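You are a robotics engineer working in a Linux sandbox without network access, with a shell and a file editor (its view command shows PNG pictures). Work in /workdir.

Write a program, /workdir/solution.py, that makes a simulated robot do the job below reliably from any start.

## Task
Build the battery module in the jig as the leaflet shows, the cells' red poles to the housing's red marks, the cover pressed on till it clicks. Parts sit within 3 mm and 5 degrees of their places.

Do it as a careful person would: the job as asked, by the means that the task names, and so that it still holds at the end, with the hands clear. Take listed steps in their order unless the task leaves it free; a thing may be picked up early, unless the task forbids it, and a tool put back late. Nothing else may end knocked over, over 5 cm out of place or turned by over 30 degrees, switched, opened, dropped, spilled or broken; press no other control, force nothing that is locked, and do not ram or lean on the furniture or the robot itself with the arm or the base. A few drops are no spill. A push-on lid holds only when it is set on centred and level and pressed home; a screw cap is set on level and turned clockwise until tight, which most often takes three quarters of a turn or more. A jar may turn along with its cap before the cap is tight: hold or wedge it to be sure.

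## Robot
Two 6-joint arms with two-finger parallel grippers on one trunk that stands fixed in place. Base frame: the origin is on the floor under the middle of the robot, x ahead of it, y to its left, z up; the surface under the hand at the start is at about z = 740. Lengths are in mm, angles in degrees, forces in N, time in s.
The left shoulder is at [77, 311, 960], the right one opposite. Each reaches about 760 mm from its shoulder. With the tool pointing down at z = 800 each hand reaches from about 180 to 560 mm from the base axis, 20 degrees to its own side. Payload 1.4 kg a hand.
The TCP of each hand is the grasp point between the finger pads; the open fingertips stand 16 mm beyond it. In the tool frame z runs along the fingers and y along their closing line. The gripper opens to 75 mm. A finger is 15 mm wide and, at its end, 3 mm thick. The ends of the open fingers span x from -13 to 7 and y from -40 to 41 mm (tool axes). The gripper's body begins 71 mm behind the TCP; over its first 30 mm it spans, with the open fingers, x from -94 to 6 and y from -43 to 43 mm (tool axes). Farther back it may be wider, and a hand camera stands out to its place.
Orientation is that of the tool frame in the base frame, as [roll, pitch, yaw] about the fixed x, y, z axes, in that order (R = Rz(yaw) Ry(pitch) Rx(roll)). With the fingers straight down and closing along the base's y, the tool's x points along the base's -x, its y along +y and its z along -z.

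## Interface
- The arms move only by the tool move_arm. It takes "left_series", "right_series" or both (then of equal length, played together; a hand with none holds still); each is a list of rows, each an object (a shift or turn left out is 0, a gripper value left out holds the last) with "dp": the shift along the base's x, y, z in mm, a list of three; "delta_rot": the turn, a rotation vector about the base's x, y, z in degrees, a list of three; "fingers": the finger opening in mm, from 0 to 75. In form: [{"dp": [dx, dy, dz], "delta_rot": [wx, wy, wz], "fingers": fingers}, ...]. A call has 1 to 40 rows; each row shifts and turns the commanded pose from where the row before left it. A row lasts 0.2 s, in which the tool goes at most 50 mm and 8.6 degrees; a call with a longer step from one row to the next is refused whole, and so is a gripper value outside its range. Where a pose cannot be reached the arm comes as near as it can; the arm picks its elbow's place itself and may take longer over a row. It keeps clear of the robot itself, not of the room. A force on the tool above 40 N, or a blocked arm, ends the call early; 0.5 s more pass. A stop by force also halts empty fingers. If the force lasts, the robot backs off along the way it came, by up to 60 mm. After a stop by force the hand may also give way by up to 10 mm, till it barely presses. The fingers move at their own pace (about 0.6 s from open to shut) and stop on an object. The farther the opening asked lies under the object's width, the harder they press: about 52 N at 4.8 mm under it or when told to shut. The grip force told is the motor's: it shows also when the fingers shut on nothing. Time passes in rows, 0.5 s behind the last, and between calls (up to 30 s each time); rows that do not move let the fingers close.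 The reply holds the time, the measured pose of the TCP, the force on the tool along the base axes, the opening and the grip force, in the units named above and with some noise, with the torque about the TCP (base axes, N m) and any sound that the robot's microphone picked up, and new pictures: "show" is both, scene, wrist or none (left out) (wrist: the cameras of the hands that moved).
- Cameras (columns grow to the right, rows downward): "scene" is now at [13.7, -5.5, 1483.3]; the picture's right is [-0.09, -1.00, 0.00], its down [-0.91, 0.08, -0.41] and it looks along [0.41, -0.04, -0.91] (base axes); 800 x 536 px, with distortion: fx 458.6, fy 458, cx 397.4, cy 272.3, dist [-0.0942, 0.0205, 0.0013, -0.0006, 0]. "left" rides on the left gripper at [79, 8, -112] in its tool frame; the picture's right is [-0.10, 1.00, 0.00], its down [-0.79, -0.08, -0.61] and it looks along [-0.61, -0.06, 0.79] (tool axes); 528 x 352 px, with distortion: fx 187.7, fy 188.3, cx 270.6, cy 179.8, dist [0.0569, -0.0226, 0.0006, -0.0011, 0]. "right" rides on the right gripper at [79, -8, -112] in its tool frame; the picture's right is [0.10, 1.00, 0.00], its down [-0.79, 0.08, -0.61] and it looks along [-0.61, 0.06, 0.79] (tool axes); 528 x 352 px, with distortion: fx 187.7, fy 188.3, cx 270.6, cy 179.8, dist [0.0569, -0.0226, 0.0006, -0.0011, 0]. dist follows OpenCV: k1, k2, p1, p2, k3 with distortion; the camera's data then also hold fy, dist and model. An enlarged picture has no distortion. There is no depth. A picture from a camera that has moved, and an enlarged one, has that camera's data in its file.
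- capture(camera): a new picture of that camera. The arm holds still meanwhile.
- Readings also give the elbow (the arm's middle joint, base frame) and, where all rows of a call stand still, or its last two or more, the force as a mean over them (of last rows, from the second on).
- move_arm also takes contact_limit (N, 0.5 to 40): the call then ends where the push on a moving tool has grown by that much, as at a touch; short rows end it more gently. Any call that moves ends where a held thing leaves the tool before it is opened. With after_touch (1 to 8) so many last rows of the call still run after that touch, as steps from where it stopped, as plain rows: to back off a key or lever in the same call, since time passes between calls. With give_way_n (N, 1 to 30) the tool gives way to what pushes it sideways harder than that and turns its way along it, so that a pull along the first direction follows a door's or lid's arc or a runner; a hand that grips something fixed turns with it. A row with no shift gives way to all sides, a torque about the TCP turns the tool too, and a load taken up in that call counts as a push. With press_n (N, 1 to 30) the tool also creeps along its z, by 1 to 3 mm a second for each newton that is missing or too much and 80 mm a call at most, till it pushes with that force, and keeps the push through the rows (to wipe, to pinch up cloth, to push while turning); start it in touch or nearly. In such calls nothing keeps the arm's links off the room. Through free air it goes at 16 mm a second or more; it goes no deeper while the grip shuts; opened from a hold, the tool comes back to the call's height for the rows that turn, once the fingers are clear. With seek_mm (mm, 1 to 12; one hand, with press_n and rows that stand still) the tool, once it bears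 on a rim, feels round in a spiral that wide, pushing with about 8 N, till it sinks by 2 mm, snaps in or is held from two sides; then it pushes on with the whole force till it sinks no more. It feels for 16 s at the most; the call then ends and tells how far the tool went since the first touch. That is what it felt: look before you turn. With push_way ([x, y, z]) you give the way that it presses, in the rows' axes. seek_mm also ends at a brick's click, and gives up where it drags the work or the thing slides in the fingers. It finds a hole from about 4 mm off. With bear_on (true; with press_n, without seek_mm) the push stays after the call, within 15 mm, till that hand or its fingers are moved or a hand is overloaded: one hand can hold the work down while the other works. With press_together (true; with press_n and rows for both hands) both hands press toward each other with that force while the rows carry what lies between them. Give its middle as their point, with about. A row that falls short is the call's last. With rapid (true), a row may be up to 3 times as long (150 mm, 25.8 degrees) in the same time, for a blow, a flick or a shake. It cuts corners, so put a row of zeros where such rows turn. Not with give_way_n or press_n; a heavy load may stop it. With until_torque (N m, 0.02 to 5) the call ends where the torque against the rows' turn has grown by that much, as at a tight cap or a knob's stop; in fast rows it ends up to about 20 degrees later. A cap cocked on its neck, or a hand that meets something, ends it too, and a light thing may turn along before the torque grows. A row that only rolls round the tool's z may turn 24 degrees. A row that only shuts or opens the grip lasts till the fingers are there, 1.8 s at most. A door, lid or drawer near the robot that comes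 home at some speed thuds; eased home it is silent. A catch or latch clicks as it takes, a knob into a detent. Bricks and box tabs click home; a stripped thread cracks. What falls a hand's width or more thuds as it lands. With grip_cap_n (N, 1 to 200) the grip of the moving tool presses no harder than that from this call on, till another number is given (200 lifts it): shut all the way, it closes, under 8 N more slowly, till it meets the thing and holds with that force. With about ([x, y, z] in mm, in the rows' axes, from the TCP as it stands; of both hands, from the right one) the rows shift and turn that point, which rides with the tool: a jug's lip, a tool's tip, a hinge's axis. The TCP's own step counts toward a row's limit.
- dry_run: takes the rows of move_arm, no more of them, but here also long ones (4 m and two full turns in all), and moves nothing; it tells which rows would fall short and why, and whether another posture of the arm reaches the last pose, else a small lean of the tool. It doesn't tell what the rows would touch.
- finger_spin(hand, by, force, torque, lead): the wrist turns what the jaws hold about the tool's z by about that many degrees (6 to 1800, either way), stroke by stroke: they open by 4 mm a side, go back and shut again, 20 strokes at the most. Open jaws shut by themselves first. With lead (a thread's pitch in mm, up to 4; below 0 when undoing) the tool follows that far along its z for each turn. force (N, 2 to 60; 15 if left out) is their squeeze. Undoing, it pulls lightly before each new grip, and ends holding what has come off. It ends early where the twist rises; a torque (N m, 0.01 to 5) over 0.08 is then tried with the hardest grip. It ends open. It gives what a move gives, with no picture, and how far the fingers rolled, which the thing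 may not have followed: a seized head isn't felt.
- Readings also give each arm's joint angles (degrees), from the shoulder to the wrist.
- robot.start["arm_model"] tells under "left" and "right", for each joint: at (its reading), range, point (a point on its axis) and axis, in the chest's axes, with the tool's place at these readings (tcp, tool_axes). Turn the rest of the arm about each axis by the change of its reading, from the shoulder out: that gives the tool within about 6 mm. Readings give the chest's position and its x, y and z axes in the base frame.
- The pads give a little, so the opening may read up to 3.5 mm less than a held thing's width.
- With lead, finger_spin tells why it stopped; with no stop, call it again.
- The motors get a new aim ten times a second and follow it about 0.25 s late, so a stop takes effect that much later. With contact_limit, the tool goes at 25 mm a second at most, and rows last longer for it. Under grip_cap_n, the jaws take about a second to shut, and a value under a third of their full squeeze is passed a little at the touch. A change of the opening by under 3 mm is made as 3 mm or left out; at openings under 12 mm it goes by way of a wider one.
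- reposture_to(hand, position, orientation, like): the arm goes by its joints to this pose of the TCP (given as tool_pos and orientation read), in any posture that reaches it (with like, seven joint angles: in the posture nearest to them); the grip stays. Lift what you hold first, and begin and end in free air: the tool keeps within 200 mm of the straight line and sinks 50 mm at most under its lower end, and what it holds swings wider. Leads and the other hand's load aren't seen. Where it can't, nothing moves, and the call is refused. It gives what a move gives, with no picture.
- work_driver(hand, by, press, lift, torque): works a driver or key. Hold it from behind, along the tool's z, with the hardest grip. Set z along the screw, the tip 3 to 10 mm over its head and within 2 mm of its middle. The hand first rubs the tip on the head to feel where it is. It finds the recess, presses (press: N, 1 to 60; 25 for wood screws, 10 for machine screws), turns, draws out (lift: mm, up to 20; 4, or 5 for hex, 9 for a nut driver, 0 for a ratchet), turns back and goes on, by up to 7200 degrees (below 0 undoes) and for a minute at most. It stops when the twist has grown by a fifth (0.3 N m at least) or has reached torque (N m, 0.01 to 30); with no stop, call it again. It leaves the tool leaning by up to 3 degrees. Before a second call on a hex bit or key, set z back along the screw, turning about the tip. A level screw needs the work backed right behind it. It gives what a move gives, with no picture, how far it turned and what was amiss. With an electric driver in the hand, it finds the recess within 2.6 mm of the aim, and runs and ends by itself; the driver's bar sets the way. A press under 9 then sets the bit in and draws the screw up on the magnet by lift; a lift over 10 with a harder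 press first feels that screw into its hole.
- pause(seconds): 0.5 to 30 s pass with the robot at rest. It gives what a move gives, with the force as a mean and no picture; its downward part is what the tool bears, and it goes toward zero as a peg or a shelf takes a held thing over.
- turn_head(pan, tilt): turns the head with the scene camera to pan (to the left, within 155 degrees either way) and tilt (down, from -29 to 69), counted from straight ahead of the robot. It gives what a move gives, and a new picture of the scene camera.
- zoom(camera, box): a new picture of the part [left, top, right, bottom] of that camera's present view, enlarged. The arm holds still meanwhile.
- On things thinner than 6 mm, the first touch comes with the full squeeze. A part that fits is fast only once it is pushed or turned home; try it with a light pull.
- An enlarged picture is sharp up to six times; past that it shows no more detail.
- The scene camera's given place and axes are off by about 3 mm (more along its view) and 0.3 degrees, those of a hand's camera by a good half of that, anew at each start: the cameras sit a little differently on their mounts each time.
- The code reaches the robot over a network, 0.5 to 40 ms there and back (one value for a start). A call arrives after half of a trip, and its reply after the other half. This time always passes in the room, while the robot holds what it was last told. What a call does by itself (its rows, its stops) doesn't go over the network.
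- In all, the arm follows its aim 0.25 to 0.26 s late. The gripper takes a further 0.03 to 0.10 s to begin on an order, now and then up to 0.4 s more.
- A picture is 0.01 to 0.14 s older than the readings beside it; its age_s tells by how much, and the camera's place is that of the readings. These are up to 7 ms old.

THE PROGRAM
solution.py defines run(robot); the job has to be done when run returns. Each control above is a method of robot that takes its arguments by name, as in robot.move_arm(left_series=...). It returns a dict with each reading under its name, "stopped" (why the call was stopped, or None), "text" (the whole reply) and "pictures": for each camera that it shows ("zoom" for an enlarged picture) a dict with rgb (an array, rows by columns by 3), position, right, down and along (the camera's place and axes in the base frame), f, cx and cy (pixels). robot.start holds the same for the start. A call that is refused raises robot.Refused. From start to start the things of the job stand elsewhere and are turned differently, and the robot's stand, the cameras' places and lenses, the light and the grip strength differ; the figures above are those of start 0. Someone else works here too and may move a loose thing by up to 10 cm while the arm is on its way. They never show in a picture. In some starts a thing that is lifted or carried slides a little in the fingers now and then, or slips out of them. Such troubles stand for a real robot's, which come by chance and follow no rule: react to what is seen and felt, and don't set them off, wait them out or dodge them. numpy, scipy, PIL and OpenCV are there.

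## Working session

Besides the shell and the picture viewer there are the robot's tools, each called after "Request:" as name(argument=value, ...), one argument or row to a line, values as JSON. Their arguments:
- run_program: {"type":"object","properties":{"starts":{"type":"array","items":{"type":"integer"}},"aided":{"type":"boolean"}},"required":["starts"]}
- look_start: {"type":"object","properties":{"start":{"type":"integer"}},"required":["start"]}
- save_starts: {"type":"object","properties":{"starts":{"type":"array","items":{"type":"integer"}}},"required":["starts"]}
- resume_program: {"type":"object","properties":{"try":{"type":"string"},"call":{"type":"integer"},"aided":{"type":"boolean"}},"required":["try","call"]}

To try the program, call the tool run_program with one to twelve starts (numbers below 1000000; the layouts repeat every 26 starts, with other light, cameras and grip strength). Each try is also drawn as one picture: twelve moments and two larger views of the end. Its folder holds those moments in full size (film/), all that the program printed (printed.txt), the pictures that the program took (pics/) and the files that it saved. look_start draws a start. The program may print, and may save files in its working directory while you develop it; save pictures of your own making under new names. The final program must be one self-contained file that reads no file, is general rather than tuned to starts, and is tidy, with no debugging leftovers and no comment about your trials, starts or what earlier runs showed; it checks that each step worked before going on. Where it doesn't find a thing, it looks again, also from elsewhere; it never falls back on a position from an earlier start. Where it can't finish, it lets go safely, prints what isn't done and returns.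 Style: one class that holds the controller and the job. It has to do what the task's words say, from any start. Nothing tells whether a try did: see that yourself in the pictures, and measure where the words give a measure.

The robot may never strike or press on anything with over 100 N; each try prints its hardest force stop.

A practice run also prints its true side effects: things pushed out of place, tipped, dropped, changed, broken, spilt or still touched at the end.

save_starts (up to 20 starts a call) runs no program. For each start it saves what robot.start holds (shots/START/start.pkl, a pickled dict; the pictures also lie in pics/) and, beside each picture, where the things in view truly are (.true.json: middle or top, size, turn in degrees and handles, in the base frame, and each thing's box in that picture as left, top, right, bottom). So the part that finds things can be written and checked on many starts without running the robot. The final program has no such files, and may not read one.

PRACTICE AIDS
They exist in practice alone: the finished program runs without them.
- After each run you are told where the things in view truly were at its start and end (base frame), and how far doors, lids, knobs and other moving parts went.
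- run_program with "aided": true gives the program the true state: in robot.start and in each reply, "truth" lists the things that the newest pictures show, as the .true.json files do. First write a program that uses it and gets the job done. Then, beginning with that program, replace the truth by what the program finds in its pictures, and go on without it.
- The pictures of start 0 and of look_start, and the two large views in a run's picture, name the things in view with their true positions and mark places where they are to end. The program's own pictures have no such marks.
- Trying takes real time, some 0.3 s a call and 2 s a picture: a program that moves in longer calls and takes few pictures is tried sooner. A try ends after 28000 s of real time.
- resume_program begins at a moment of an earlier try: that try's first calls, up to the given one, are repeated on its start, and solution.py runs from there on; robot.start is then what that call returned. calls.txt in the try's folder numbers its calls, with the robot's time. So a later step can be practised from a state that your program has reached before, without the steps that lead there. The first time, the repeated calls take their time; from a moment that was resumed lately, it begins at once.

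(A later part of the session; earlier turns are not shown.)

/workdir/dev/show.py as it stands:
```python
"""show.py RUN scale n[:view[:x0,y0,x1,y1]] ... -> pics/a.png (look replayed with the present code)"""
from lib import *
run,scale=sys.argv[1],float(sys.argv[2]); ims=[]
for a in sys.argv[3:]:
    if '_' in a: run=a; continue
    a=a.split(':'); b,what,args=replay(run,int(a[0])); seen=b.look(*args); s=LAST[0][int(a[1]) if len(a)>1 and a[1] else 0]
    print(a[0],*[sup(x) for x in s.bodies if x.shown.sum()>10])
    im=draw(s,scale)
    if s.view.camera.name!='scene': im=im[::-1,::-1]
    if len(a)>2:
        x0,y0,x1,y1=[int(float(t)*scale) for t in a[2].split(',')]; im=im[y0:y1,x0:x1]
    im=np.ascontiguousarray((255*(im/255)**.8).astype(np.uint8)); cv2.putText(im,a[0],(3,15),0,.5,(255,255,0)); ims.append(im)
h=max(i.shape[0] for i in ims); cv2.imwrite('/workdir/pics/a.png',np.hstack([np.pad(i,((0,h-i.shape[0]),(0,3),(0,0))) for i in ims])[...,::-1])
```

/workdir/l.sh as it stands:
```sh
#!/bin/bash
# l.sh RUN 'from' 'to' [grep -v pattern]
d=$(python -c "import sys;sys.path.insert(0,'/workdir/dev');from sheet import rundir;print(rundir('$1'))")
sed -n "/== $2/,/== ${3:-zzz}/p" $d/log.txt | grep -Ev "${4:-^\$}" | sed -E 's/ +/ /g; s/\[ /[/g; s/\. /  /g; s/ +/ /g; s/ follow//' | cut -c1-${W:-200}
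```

```bash
cd /workdir && W=190 ./l.sh 36_40 'separator 2' zzz 'has [^s]|examine|draw_back|glide|nudge' | grep -vE "has separator \[(5[01]|6[012])..?. -?(2[0-9]\.|1[3-9][0-9]|2[23][0-9])" | sed -E 's/ (full|hous|cell|tray|boar|bar|red|blac|fram|cove):[0-9.]+\/[0-9]+//g' | sed -n 8,110p | cut -c1-175
```

```text
 #47 d4 sepa:0.81/44 | 
 approach [0.3 -0.3 -4.5 -0.1 0.1 0.2] [-0.7 0.6 -0.6]
 c716 set_fingers pick l 2 [608.5 232.9 820 ] F [-7.4 0.2 2 ] w 2.6 49.9 
 #48 d8 sepa*:0.87/34 | tool[-0.7 -0.6 -2.4 0 0.3 0 ] part[-1.9 0 1.4 -0.1 -1.2 -0 ] T[0 -5 -1 0 2.] 
 c721 set_fingers _tr l 2 [501 233 895.3] F [1.3 -1.3 -1.2] w 74.7 0.2 
 c722 set_fingers _tr l 2 [501.5 231.7 896.1] F [4.8 0.6 0.1] w 0.0 38.6 
separator 2: the separator slipped out of the fingers
 c727 travel l 17 [248.6 483.3 918.4] F [-2.5 -2.6 -0.5] w 74.7 0.1 
 #49 stock 17 pictures
 has separator [537.3 265.2 745 67.8 -59.1 -75.3] sepa:0.93/55 T[-6 -7 7 -31 90.]
 has separator [450.4 96.2 742.5 -90.1 1.5 0.9] sepa:0.94/74 T[-1 -4 0 -85 90.]
 #50 choose [450.4 96.2 742.5 -90.1 1.5 0.9] left merit 6.0 q [4.7 49.3 86.7 43.1 30.1 95 ] FERRY [365.2 -7.6 740 -0 -0 -120 ] 31.8s
 c747 travel l 29 [446.4 144.2 798.2] F [0.1 0.5 2.9] w 69.6 0.0 
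 #51 d14 sepa:0.95/137 | tool[-1.2 -3.9 3.1 0.3 1.8 -1.2] part[-0.8 0.4 0.9 -0.2 -0.1 -0.3] T[-2 -4 1 -79 90.] 
 approach [4.6 6.1 -38.5 -0.9 -1.6 1.6] [0 0 0.]
 #52 d4 sepa:0.95/76 | T[-2 -3 1 -79 90.] 
 approach [0.4 1.4 -9.2 0.2 0 0.3] [1.3 1.4 -0.8]
 #53 d4 sepa:0.95/76 | T[-2 -3 1 -82 90.] 
 approach [0.3 0.8 -6.6 0.6 0.3 -0.2] [-0.4 -0.2 1.7]
 #54 d4 sepa:0.95/76 | tool[0.3 1.2 0.5 -0.1 -0.1 0.1] T[-2 -4 1 -84 90.] 
 approach [0.5 0.3 -3 1.6 0 -0.8] [-1 -1.6 3.7]
 c756 set_fingers pick l 2 [451.9 149 763.4] F [-4.3 0.3 2.7] w 51.8 49.8 
 #55 d8 sepa*:0.94/59 | tool[4.3 -2.8 -3.2 0.9 1.3 0.8] T[2 -6 1 -5 90.] 
 c759 travel l 40 [345 0.2 860.3] F [0 -1.2 3.3] w 51.8 50.0 
 c760 travel l 2 [344.7 -0.5 825.4] F [0.9 -0.2 2.4] w 51.8 49.4 
 #56 d12 sepa*:0.83/38 | tool[7.1 6 -1.1 1.3 -1.6 -0.9] part[-0.8 0.1 0.1 -0.3 -0.5 0.2] T[2 -2 -3 -1 178.] 
 bring [-3.3 -7.1 3.9 -1.9 -0 0.9] [0 0 0.]
 lower [-3.3 -7 -21 -1.9 -0 0.9] over 21.0 strain [0 0 0 -0 0 -0.] [0.9, -0.2, 2.4]
 #57 d3 sepa*:0.90/47 | tool[0.8 -1.5 0.4 0.2 0 0.7] T[3 -5 -1 -1 179.] 
 lower [-4.9 -0.2 -20.8 -0.8 0.6 0.6] over 20.8 strain [2.5 -0.4 2.6 0.2 -0.9 -0.8] [-0.9, 0.9, 4.4]
 #58 d3 sepa*:0.84/46 | T[3 -4 -2 -0 179.] 
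 lower [-1.1 -1 -18.5 -0.7 0.8 0.2] over 18.5 strain [3.2 -0.5 2.3 0 -1 -0.8] [0.2, -0.2, 4.7]
 #59 d3 sepa*:0.87/49 | T[4 -4 -1 -0 179.] 
 lower [2.3 -1.8 -17 -0.7 0.8 0.2] over 17.0 strain [0.9 -0.1 1 0 -0.4 -0.3] [0.7, 0.5, 3.8]
 #60 d3 sepa*:0.82/51 | tool[-2 -0.8 -0.3 -0.1 -0.1 -0.5] T[3 -4 -1 -0 179.] 
 lower [1.8 -1.1 -13.8 -0.5 0.7 0.2] over 13.8 strain [0.5 0.5 0.1 0.1 -0.3 0 ] [-2.2, 2.7, 3.2]
 #61 d3 sepa*:0.89/49 | tool[0.1 0.9 0.3 0 0 -0.1] T[3 -4 -2 -1 179.] 
 lower [-0.7 -2.8 -11.4 -0.2 0.2 -0.3] over 11.4 strain [0.6 0.9 0.1 0.1 -0.1 0.2] [-2.2, 2.3, 3.7]
 #62 d3 sepa*:0.90/48 | T[2 -4 -2 -0 179.] 
 lower [-0.7 -0.9 -8.5 -0.2 0.3 -0.7] over 8.5 strain [0.2 0.1 -0 0.1 -0 0.1] [-1.8, 2.9, 3.4]
 #63 d3 sepa*:0.84/52 | T[3 -3 -2 -1 179.] 
 lower [-0.4 0.8 -6.3 0.4 0.3 -0 ] over 6.3 strain [0.8 0.2 0.3 -0.2 -0.3 0.3] [-1.0, -0.4, 4.2]
 c788 travel l 25 [250.2 479.5 923.1] F [-2.2 -4.3 -1.5] w 74.7 0.0 
 #64 stock 45 pictures
 has separator [515 -25.6 763.5 -0 -0 0.1] sepa:0.00/0 T[-0 -4 -1 0 0.]
 has separator [537.3 265.4 745 68.7 -58.3 -75.3] sepa:0.89/57 T[-6 -7 7 -34 90.]
 has separator [373.2 -49.8 750.3 -104 21.5 -33.3] sepa:0.71/74 T[-2 -3 1 -54 90.]
 #65 choose [373.2 -49.8 750.3 -104 21.5 -33.3] right merit 4.9 q [44 38.6 92.7 30.5 -7.1 -16.4] FERRY [379.7 -122.6 741.8 -87.8 -23.5 23.5] 29.2s
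 c836 travel r 24 [367 -33 812.5] F [0.1 -1.3 2.1] w 69.6 0.1 
 #66 d14 sepa:0.71/81 | tool[0.9 0.1 1.3 -0 0 0.1] part[0.2 -2.9 0.7 7.5 3.8 0.6] T[-2 -5 4 -69 90.] 
 approach [5.5 -0.1 -45.3 8.5 2.8 0.8] [0 0 0.]
 #67 d4 sepa:0.78/70 | tool[-1.2 0.4 1.5 0.1 0.4 0.3] part[0.1 -1.2 -0.3 1.8 0.9 0.9] T[-2 -6 4 -76 90.] 
 approach [-0.4 -2.9 -18.7 2.3 1.3 1.1] [2.9 1.3 -0.4]
 #68 d4 sepa:0.81/68 | tool[-0.8 0.1 0.6 -0 0.1 -0.2] part[-0.1 -0.3 -0.4 1.2 0.6 0.3] T[-3 -6 4 -81 90.] 
 approach [-0.2 -2.3 -6.6 1 0.4 1 ] [0.8 1 0.9]
 #69 d4 sepa:0.82/69 | T[-3 -6 4 -84 90.] 
 approach [-0.1 -1.6 -5.2 1.2 0.8 1.2] [0.7 1.3 1.8]
 #70 d4 sepa:0.82/68 | T[-2 -6 4 -85 90.] 
 approach [0.1 -1 -0.7 1.5 0.7 1 ] [0.7 1.3 1.2]
 c847 set_fingers pick r 2 [374.7 -35.1 765.6] F [-0.8 0.5 2.1] w 0.0 36.2 
separator 2: the fingers didn't close on the separator
 c852 travel r 25 [239.8 -463.7 923.6] F [-3.6 2.8 -2.2] w 75.1 0.1 
 #71 stock 46 pictures
 has separator [537.5 265.5 744.7 -57.5 -68 70.3] sepa:0.87/59 T[-6 -7 7 -35 90.]
 has separator [373.1 -49.8 750.4 -104 21.5 -33.3] sepa:0.71/74 T[-2 -3 1 -54 90.]
 #72 choose [373.1 -49.8 750.4 -104 21.5 -33.3] right merit 5.2 q [44 38.6 92.7 30.5 -7.2 -16.3] FERRY [379.8 -122.3 741.8 -87.8 -23.5 23.5] 29.1s
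 c901 travel r 24 [371 -29.1 808.4] F [-0.7 -0.1 2.8] w 69.9 0.0 
 #73 d14 sepa:0.47/84 | tool[1.6 -1 -1.5 -0.2 -0.3 -0.1] part[0.1 -3.2 0.2 5.5 0.2 2.2] T[-2 -5 4 -50 90.] 
 approach [0.3 -3.3 -41.6 5.6 -0.6 2.3] [0 0 0.]
 #74 d4 sepa:0.46/68 | tool[-0.9 0.4 0.9 -0 0.6 0.4] T[-3 -5 3 -49 90.] 
 approach [-0.3 1.3 -17.6 1 -0.4 0.7] [1.3 -2.5 -1.6]
 #75 d4 sepa:0.49/67 | part[0.3 -0.6 -0.7 0.2 0.1 0.4] T[-2 -5 3 -49 90.] 
 approach [-1.8 -2.4 -8.8 -0.3 0 0.1] [1.4 2 2.5]
 #76 d4 sepa:0.44/68 | T[-2 -6 2 -49 90.] 
 approach [-0.8 -1.6 -5.4 -0.1 0.1 -0.2] [1.4 2.6 1.9]
 #77 d4 sepa:0.43/68 | tool[-0.5 0.1 0.8 0 0.1 -0.1] T[-2 -5 2 -49 90.] 
 approach [0.3 -0.6 -2.9 0.2 0 -0.4] [1.1 2.4 3 ]
 c912 set_fingers pick r 2 [370.4 -30.4 764 ] F [-0.5 0 3.2] w 0.0 38.6 
separator 2: the fingers didn't close on the separator
 c917 travel r 25 [239.8 -464.7 922.2] F [-2.5 3.2 -1.8] w 74.7 0.0 
 #78 stock 42 pictures
 has separator [481.2 263.2 751.4 -71.9 76 -59.5] sepa:0.80/70 T[-5 -6 5 -33 90.]
 has separator [381.8 -22.3 743.5 -65.8 81.4 -85.2] sepa:0.71/74 T[-2 -3 1 21 90.]
 #79 choose [381.8 -22.3 743.5 -65.8 81.4 -85.2] right merit 9.5 q [28.6 36.1 105.3 8.7 26.9 -35.7] FERRY [379.9 17.5 741.8 -29.6 -110.4 110.4] 29.5s
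 c962 travel r 24 [398.6 -43.5 798.8] F [0.4 -1.6 1.9] w 74.7 0.0 
 #80 d14 sepa:0.83/99 | tool[1.2 -0.7 0.1 0.5 0.2 0.1] part[0.8 0.2 -0.8 1 -2.1 -1.3] T[-1 -3 1 38 90.] 
 approach [-1.7 0.2 -38.6 1.8 -3.4 -1.6] [0 0 0.]
 #81 d4 sepa:0.75/60 | part[-0.5 0.1 -0.1 0.2 0.2 0.7] T[-1 -3 1 35 90.] 
 approach [-2 -0.9 -12.7 -0.5 1.1 -0.7] [1.2 0.9 1 ]
 #82 d4 sepa:0.75/60 | T[-2 -3 1 36 90.] 
 approach [0.5 -0.5 -5.9 -0.3 -0.1 -0.7] [-1.5 0.8 0.8]
 #83 d4 sepa:0.74/58 | T[-2 -3 1 37 90.] 
 approach [-0.3 -0.8 -0.7 -0.3 -0 -1 ] [-1.2 0.9 0.9]
 c971 set_fingers pick r 2 [396.6 -41.7 760.4] F [1.2 -0.3 3.8] w 57.0 49.7 
 #84 d8 sepa*:0.75/48 | tool[-1.1 -0.4 -1.1 -0.1 -0.1 -0.7] part[-1.8 -0.5 1.5 -1 0 -0.5] T[1 -2 1 56 91.] 
 c974 travel r 33 [343.4 17.7 782.7] F [0 0.5 1.8] w 57.0 50.1 
 #85 d12 sepa*:0.89/42 | tool[6.7 -4.1 -2.6 -2.2 -0.1 -1.1] part[-2.5 0.2 3.9 1.8 -0.6 1 ] T[4 -5 0 -33 93.] 
 bring [-9.3 6.9 2.9 3.4 -0.4 3.5] [0 0 0.]
 lower [-9.4 6.6 -22.1 3.4 -0.4 3.5] over 22.1 strain [0 0 0 -0 0 0.] [0.0, 0.5, 1.8]
 #86 d3 sepa*:0.69/22 | tool[1.5 -1.5 -0.8 -0.3 -0.1 -0.1] T[5 -5 -1 -28 91.] 
 lower [-5.9 5.8 -15.4 1.5 0.6 1.6] over 15.4 strain [0.9 -0.8 -1 -0.1 -0.3 -0.3] [2.4, 5.0, -2.8]
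 #87 d3 sepa*:0.81/23 | T[5 -6 -0 -33 90.] 
 lower [-3.3 0.7 -12 0.6 0.3 0.4] over 12.0 strain [0.9 0.2 0.2 -0.1 -0.3 -0.1] [1.5, 3.2, -1.2]
```

```bash
cd /workdir && W=400 ./l.sh 36_40 'separator 2' zzz 'has |examine' | grep -B3 -m1 "fell short" | cut -c1-330; W=190 ./l.sh 36_40 'separator 2' zzz 'has [^s]|examine|draw_back|glide' | sed -E 's/ (full|hous|cell|tray|boar|bar|red|blac|fram|cove):[0-9.]+\/[0-9]+//g' | grep -B12 -A16 "met something" | cut -c1-150; cd dev; python show.py 36_40 1.2 66:0 66:1:230,130,570,420 80:0
```

```text
 c1245 set_fingers draw_back l 2 [319.4 -112.8 765.9] F [-0.7 -3.3 -4.1] w 74.7 0.0 
 c1246 draw_back l 6 [320.1 -114.5 770.1] F [0.2 -5.3 -3.4] w 74.7 0.1 left hand out of reach, approached as far as the arm can: row 3 (row 3: the arm would meet the robot's body; short by 3.0 mm and 0.0 degrees)
 c1247 glide l 3 [319.9 -114.3 770.4] F [1 -7.5 -3.4] w 74.7 0.0 left hand out of reach, approached as far as the arm can: row 1 (row 1: the arm would meet the robot's body; short by 6.0 mm and 0.0 degrees)
withdrawing: the left arm fell short
 #137 d4 sepa:0.86/54 | tool[0.3 1 7.6 -0.5 -1 -0.3] part[6.5 -2.4 -15.7 0.4 0 0.9] T[5 -7 -6 -61 90.] 
 approach [6.9 -2.1 -23.3 1.2 0.9 1 ] [-0.6 -0.6 -0.4]
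 c1191 nudge l 3 [354.3 -108.6 769.4] F [-2 8.2 2.5] w 69.9 0.1 
 #138 d4 sepa:0.87/57 | tool[-1.3 -0.5 1 -0.5 0.1 0.1] T[5 -7 -6 -61 90.] 
 approach [1.5 2.7 -27.1 1.2 0.5 -0.3] [2 -2.4 -0.7]
 c1193 nudge l 1 [355 -106.9 768 ] F [-2.5 7.9 2.2] w 69.9 0.1 
 #139 d4 sepa:0.90/58 | T[5 -7 -6 -62 90.] 
 approach [0.9 0.9 -26.1 0.7 -0 -0.4] [-0.4 -0.3 -0.6]
 c1195 nudge l 8 [353.7 -102.4 758.1] F [-6.8 3.7 14.6] w 69.9 0.0 
 #140 d4 sepa:0.92/57 | tool[-0.6 -1.4 0.8 -0.5 0.3 -0.1] T[6 -7 -6 -62 90.] 
 approach [2.8 -1.6 -17.6 -0.7 0.4 -0.1] [-2 3.8 11.2]
 c1197 check_free l 2 [354.8 -100.7 760.3] F [-2.4 8.6 2.4] w 69.9 0.1 
separator 2: the left hand met something
 c1202 travel l 33 [244.1 484.1 920.6] F [-2.8 -3.4 -1.1] w 74.7 0.0 
 #141 stock 14 pictures
 has separator [515.5 -26 763.5 -0 0 -0 ] sepa:0.00/0 T[1 -4 -1 -0 0.]
 has separator [379.3 -86.1 746 60.8 -45.5 -47.1] sepa:0.88/74 T[-6 -0 12 -66 90.]
 has separator [481.2 263.2 751.3 -71.8 76 -59.5] sepa:0.79/72 T[-5 -7 5 -33 90.]
 #142 choose [379.3 -86.1 746 60.8 -45.5 -47.1] left merit 13.5 q [65.9 55.2 62.8 57.1 -43.7 95.8] FERRY [365.5 -53 740 0 0 -30 ] 35.0s
 c1219 travel l 30 [332.4 -112.2 823.1] F [-0.8 0.8 2.5] w 69.6 0.1 
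 #143 d14 sepa:0.58/39 | tool[5.6 0.3 2.3 0.1 -0.4 -0.3] part[-2.7 -3.5 -1.9 4.3 0.6 -4.6] T[-9 -2 10 -81 90.] 
 approach [-11.9 -4 -50.4 3.3 0.4 -4 ] [0 0 0.]
 c1222 nudge l 12 [325.8 -116 790.4] F [-0.7 2 1.8] w 69.6 0.1 
 #144 d4 sepa:0.56/39 | tool[1.9 1.5 2.8 -0.1 0.7 0.4] part[-0.3 0.8 -0.2 1.2 -1.1 -3.1] T[-10 -0 9 -85 90.] 
 approach [-9 1 -21.5 2.4 -1.6 -4.3] [2.3 -0.8 -0.6]
 c1224 nudge l 3 [317.6 -113.6 782 ] F [1.3 -2.5 -1.7] w 69.6 0.0 
 #145 d4 sepa:0.55/38 | tool[-0.5 -0.2 1.2 0.1 0.5 0.1] part[-0.2 1.4 0.2 0.9 -1.2 -1.6] T[-11 2 8 -86 90.] 
 approach [-1.7 1.1 -14.7 0.4 -2.2 -1.7] [-1.4 1.6 -5.2]
 c1226 nudge l 4 [317.5 -114 781.5] F [1.9 -6.8 -2.2] w 69.6 0.1 
66 full:0.93/102 hous:0.93/84 cell:0.73/11 sepa:0.71/81
66 full:0.93/102 hous:0.93/84 cell:0.73/11 sepa:0.71/81
80 full:0.95/160 hous:0.87/124 sepa:0.83/99
```

View /workdir/pics/a.png

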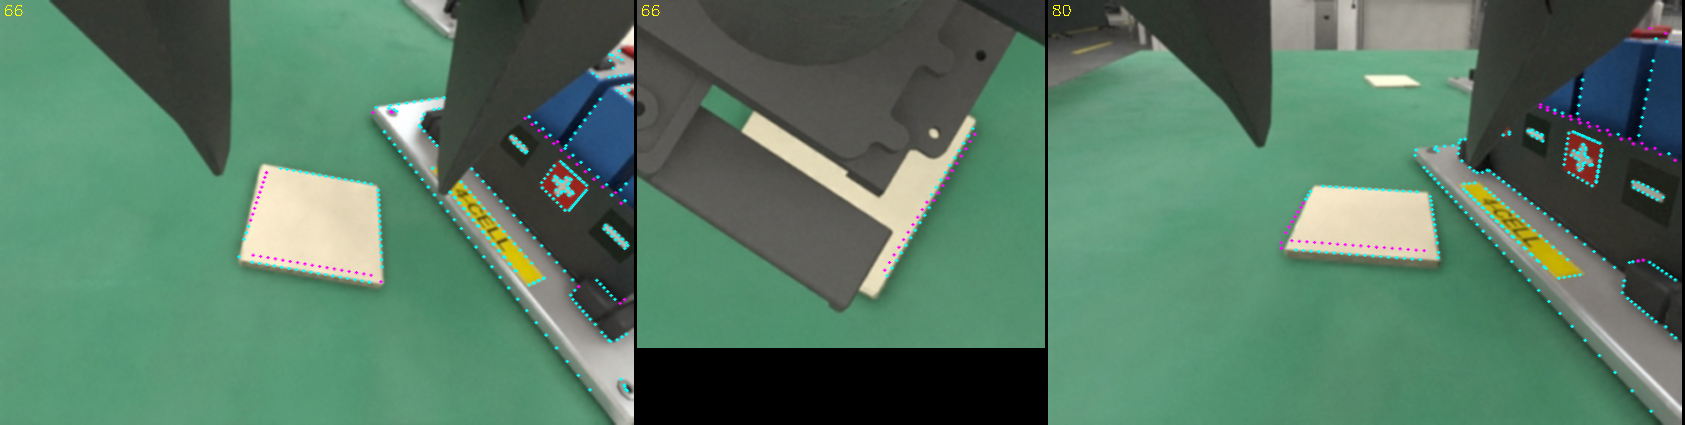

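```bash
cd /workdir; ls; wc -l src/*; df -h . | tail -1; ls runs | tail -30
```

```text
dev
l.sh
m.sh
mk.py
n.sh
pics
runs
shots
solution.py
src
src_v1
start0
tile.py
v.py
  154 src/a_geom.py
  129 src/b_models.py
  439 src/c_vision.py
  171 src/d_arm.py
   86 src/e_plan.py
  749 src/f_job.py
 1728 total
/dev/vda        252G   14G   68G  17% /
032_start5
032_start6
032_start7
032_start8
033_start18
033_start26
033_start27
033_start28
033_start29
033_start30
033_start31
033_start33
033_start34
033_start35
033_start36
033_start37
034_start38
034_start40
034_start41
034_start42
034_start43
034_start44
034_start45
034_start52
034_start53
034_start54
034_start55
034_start56
035_start0
036_start40
```

```bash
cd /workdir; cat src/a_geom.py src/b_models.py
```

```text
"""Builds the four-cell battery module in its jig.

The arms' readings are too coarse for these fits, so every grasp and every insertion is steered by
pictures: solid models of the parts are fitted to the edges that the cameras show.
Lengths are in mm and angles in degrees; a pose is a 4 x 4 matrix.
"""
import re
from itertools import product
from types import SimpleNamespace as Record

import cv2
import numpy as np
from scipy.spatial import ConvexHull
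from scipy.spatial.transform import Rotation

BENCH_Z = 740.0
UP = np.array([0.0, 0.0, 1.0])


# ---------------------------------------------------------------------------------------- poses

def unit(v):
    return v / np.maximum(np.linalg.norm(v, axis=-1, keepdims=True), 1e-9)


def pose_of(shift=(0, 0, 0), turn=(0, 0, 0)):
    pose = np.eye(4)
    pose[:3, :3] = Rotation.from_rotvec(np.array(turn, float), degrees=True).as_matrix()
    pose[:3, 3] = shift
    return pose


def at(x=0.0, y=0.0, z=0.0, yaw=0.0):
    return pose_of((x, y, z), (0, 0, yaw))


def inverse(pose):
    return np.linalg.inv(pose)


def apply(pose, points):
    return np.asarray(points, float) @ pose[:3, :3].T + pose[:3, 3]


def turn_of(pose):
    return Rotation.from_matrix(pose[:3, :3]).as_rotvec(degrees=True)


def twist_of(pose):
    return np.r_[pose[:3, 3], turn_of(pose)]


def yaw_of(pose):
    return np.degrees(np.arctan2(-pose[0, 1], pose[1, 1]))


def upright(pose):
    return pose[2, 2] > 0.9


def wrap(angle, period=360.0):
    return (angle + period / 2) % period - period / 2


def difference(goal, pose):
    """The shift and the turn, along the base's axes, that take pose to goal."""
    return np.r_[goal[:3, 3] - pose[:3, 3], turn_of(goal @ inverse(pose))]


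def moved(pose, step):
    out = pose_of(turn=step[3:]) @ pose
    out[:3, 3] = pose[:3, 3] + step[:3]
    return out


def tool_pose(position, yaw=0.0, tilt=0.0):
    """Fingers down, tilted about their closing line so that they point away from the hand's camera."""
    return at(*position, yaw) @ pose_of(turn=(0, 180 - tilt, 0))


# --------------------------------------------------------------------------------- solid models

def solid(points, colour, holes=()):
    """A convex solid, with upright round holes (x, y, radius). Without a colour it only hides things."""
    points = np.array(points, float)
    hull = ConvexHull(points)
    normals = hull.equations[:, :3]
    edges, sides = [], []
    for i, (corners, others) in enumerate(zip(hull.simplices, hull.neighbors)):
        for k, j in enumerate(others):
            if i < j and normals[i] @ normals[j] < 0.9999:
                edges.append(np.delete(corners, k))
                sides.append((normals[i], normals[j]))
    top, bottom = points[:, 2].max(), points[:, 2].min()
    for (x, y, radius), (z, sign) in product(holes, ((top, 1), (bottom, -1))):
        rim = ring(x, y, radius, z, 40)
        for k, corner in enumerate(rim):
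            edges.append((len(points) + k, len(points) + (k + 1) % len(rim)))
            sides.append((sign * UP, unit((x, y, z) - corner)))
        points = np.vstack([points, rim])
    return Record(points=points, edges=np.array(edges), sides=np.array(sides), holes=holes,
                  planes=np.unique(hull.equations.round(5), axis=0),
                  colour=np.array(colour if colour else [np.nan] * 3, float))


def ring(x, y, radius, z, corners=20):
    angle = np.arange(corners) * 2 * np.pi / corners
    return np.c_[x + radius * np.cos(angle), y + radius * np.sin(angle), np.full(corners, z)]


def post(x, y, profile, colour):
    """An upright round solid; the profile lists (radius, z)."""
    return solid(np.vstack([ring(x, y, radius, z) for radius, z in profile]), colour)


def block(xs, ys, zs, colour, bevel=0.0, holes=()):
    """A box between the given limits; a single number stands for minus and plus that much."""
    limits = np.array([sorted(v) if np.ndim(v) else (-v, v) for v in (xs, ys, zs)], float)
    corners = np.array(list(product(*limits)))
    if bevel:
        inward = np.sign(limits.mean(1) - corners) * bevel
        corners = np.vstack([corners + inward * (1 - axis) for axis in np.eye(3)])
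    return solid(corners, colour, holes)


def around(middle, half):
    return middle - half, middle + half


def model_of(solids):
    first = np.cumsum([0] + [len(s.points) for s in solids])
    return Record(solids=solids, first=first[:-1], points=np.vstack([s.points for s in solids]),
                  edges=np.vstack([s.edges + n for s, n in zip(solids, first)]),
                  sides=np.vstack([s.sides for s in solids]))


def body_of(name, model=None, pose=None, parent=None):
    """A model, or a bare frame, whose pose is counted from its parent's."""
    return Record(identity=object(), name=name, model=model, pose=np.eye(4) if pose is None else pose, parent=parent)


def world(body):
    return np.eye(4) if body is None else world(body.parent) @ body.pose


def attach(body, parent):
    """Lets a body ride on another from now on, or on none, without moving it."""
    body.pose, body.parent = inverse(world(parent)) @ world(body), parent


def rides_on(body, carrier):
    return body is not None and (body is carrier or rides_on(body.parent, carrier))


# ------------------------------------------------------------------------- the things of the job
# A part's origin lies in the middle of its underside, a plate's in the middle of its top face.
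# x runs from the module's front (the side with the marks) to its back, y along the row of cells.

MAT, METAL, DARK, BLACK = (52, 106, 80), (165, 165, 168), (58, 60, 64), (36, 36, 36)
RED, YELLOW, WHITE, BLUE = (185, 38, 38), (205, 190, 20), (205, 205, 195), (32, 92, 175)
GREY, ORANGE, COPPER, GREEN = (172, 176, 180), (225, 108, 28), (130, 62, 28), (38, 104, 62)
GOLD, BEIGE, SLATE, STEEL = (180, 145, 65), (222, 217, 183), (92, 95, 99), (190, 190, 192)
PITCH, POLE_X, PIN_Y, RACK_PITCH = 27.0, 17.0, 36.0, 45.0
CELL_YS = PITCH * np.array([1.5, 0.5, -0.5, -1.5])
RACK_SLOTS = [at(y=k * RACK_PITCH) for k in (-1, 0, 1)]
SIGNS = (-1, 1)


def plate(half_x, half_y, colour):
    solids = [block(half_x, half_y, (-8, 0), colour, 1.6)]
    for i, j in product(SIGNS, SIGNS):
        x, y = i * (half_x - 8), j * (half_y - 8)
        solids += [post(x, y, [(3.5, 0), (3.5, 0.7), (2.7, 1.5)], (150, 150, 148)),
                   post(x, y, [(1.7, 1.5), (1.7, 1.6)], BLACK)]
    return solids


def jig_solids():
    solids = plate(58, 88, METAL) + [block((-54.7, -44), 34.85, (0, 0.1), YELLOW)]
    for i, j in product(SIGNS, SIGNS):
        solids += [block((i * 18.6, i * 40.3), (j * 59.1, j * 66.4), (0, 11.8), DARK, 1),
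                   block((i * 33, i * 40.3), (j * 45, j * 59.1), (0, 11.8), DARK, 1)]
    return solids


def housing_solids():
    solids = [block(28, 52, (0, 4), (22, 22, 24))]
    end_wall = ((58, 0), (58, 100.3), (55, 101.5), (52, 100.3), (52, 0))
    side_wall = ((32, 0), (32, 43.6), (28.8, 43.6), (27.7, 42.4), (27.7, 0))
    for s in SIGNS:
        solids += [solid([(x, s * y, z) for x in (-27.4, 27.4) for y, z in end_wall], DARK),
                   solid([(s * x, y, z) for y in (-58, 58) for x, z in side_wall], DARK)]
    solids += [block(28, around(k * PITCH, 1.4), (4, 15.5), BLACK) for k in (-1, 0, 1)]
    solids += [block((-32.2, -32), around(y, 5.1), around(31.2, 1.15), (255, 255, 255)) for y in CELL_YS]
    for y in CELL_YS[::2]:
        solids += [block((-32.1, -32), around(y, 8.1), around(31.2, 8.1), (225, 50, 50)),
                   block((-32.2, -32), around(y, 1.15), around(31.2, 5.1), (255, 255, 255))]
    return solids


def rack_solids():
    return plate(40, 70, METAL) + [block(22, around(k * RACK_PITCH + s * 5.25, 3), (0, 14.2), BLACK, 1.3)
                                   for k in (-1, 0, 1) for s in SIGNS]


def separator_solids(y=0.0):
    return [block(26.8, around(y, 1.8), (0, 57.8), BEIGE)]


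def tray_solids():
    return plate(52, 115, SLATE) + [block(around(22.2, 5.5), around(48.75, 38.5), (0, 7), None)]


def cell_solids():
    solids = [block(27.1, 11, (0, 71.6), BLUE, 0.55), block(26, 10.1, (70, 71.65), (150, 150, 153)),
              post(0, 0, [(4, 71), (4, 71.8)], (120, 120, 115))]
    for x, colour in ((-POLE_X, RED), (POLE_X, BLACK)):
        solids += [block(around(x, 6), 6, (70, 74.4), colour, 0.6),
                   post(x, 0, [(3.5, 73.4), (3.5, 83.6), (2.2, 85)], STEEL)]
    return solids


def frame_solids():
    webs = np.r_[51, (CELL_YS[:, None] + (6.9, -6.9)).ravel(), -51].reshape(-1, 2)
    solids = [block(10.1, 51, (0, 2.9), WHITE)] + [block(23.9, ys, (0, 2.9), WHITE) for ys in webs]
    for s in SIGNS:
        solids += [block((s * 23.9, s * 28), 51, (0, 2.9), WHITE), block((s * 25.1, s * 28), 51, (2.1, 12), WHITE, 0.8),
                   post(0, s * PIN_Y, [(2, 2.9), (2, 8.9), (0.3, 10.6)], WHITE)]
    return solids


def board_solids():
    solids = [block(7.7, 42, (0, 1.2), GREEN, holes=[(0, s * PIN_Y, 2.7) for s in SIGNS]),
              block(6.5, (5, 27), (1.2, 13.3), (225, 225, 225), 0.9), block(4, (7, 25), (13.3, 13.4), BLACK),
              block(4.5, (-12.5, -3.5), (1.2, 2.4), BLACK)]
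    return solids + [block(around(s * 4, 1.4), around(-17 - 3.6 * k, 0.9), (1.2, 2), GOLD if k % 2 else BLACK)
                     for s in SIGNS for k in range(4)]


def bar_solids():
    return [block(6.7, 20.4, (0, 2.7), COPPER, holes=[(0, s * PITCH / 2, 4.3) for s in SIGNS]),
            block(6.8, 5.5, (2.9, 18), ORANGE, 2)]


def pillar_solids(colour):
    return [post(0, 0, [(6.8, 0), (6.8, 31.5), (5, 33.3)], colour), post(0, 0, [(4, 33.3), (4, 33.6)], GOLD),
            post(0, 0, [(2, 33.3), (2, 33.7)], BLACK)]


def cover_solids():
    holes = [(-POLE_X, y, 9.1) for y in CELL_YS[[0, 3]]]
    solids = [block(32, 61.5, (58, 61), GREY, holes=holes), block(around(4.1, 10), 23, (61, 74), GREY, 1.9),
              block((-32.1, -32), (-10.1, 46), (11.75, 47.8), (225, 232, 225)),
              solid([(x, y, z) for x in (-32.2, -32) for y, z in ((-46.7, 18.3), (-21.6, 18.3), (-34.2, 41.4))], BLACK)]
    for s, hole, colour in zip((1, -1), holes, (RED, BLACK)):
        solids += [block((s * 29, s * 32), 61.5, (0, 58), GREY), block(29, (s * 58.5, s * 61.5), (47.7, 58), GREY),
                   solid(np.vstack([ring(*hole[:2], 12.6, z) for z in (61, 61.1)]), colour, [hole])]
    return solids + [block(around(4.1 + 3.5 * k, 0.9), 18, (74, 74.1), BLACK) for k in (-1.5, -0.5, 0.5, 1.5)]


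def finger_solids(side):
    """A finger in the tool's frame, from sections: z, least and greatest x, inner and outer y."""
    sections = [(14.6, -6, 6.1, 0, 2.4), (-15.6, -28, 9.2, -0.1, 5.6), (-30, -34.7, 8.6, -0.4, 11.7),
                (-52, -59.3, 8, 1.9, 22.3), (-75, -94, 8, 1.9, 25)]
    return [solid([(x, side * y, z) for z, *limits in sections[k:k + 2] for x in limits[:2] for y in limits[2:]],
                  (45, 45, 45) if k < 3 else None) for k in range(4)]


def palm_solids():
    """The gripper's body, the wrist, the camera's bracket and the camera."""
    return [block((-94, 6), 45, (-101, -71), None), post(-44, 0, [(38, -200), (38, -101)], None),
            block((-10, 75), 15, (-140, -118), None), block((72, 108), 24, (-142, -108), None)]


MODELS = {name: model_of(solids) for name, solids in {
    "jig": jig_solids(), "housing": housing_solids(), "full jig": jig_solids() + housing_solids(),
    "rack": rack_solids(), "tray": tray_solids(), "cell": cell_solids(),
    "full rack": sum((separator_solids(k * RACK_PITCH) for k in (-1, 0, 1)), rack_solids()),
    "separator": separator_solids(), "frame": frame_solids(), "board": board_solids(),
    "bar": bar_solids(), "red pillar": pillar_solids(RED), "black pillar": pillar_solids(BLACK),
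    "cover": cover_solids(), "finger +": finger_solids(1), "finger -": finger_solids(-1), "palm": palm_solids(),
    "link": [block(42, 42, (-40, 300), None)],
}.items()}
```

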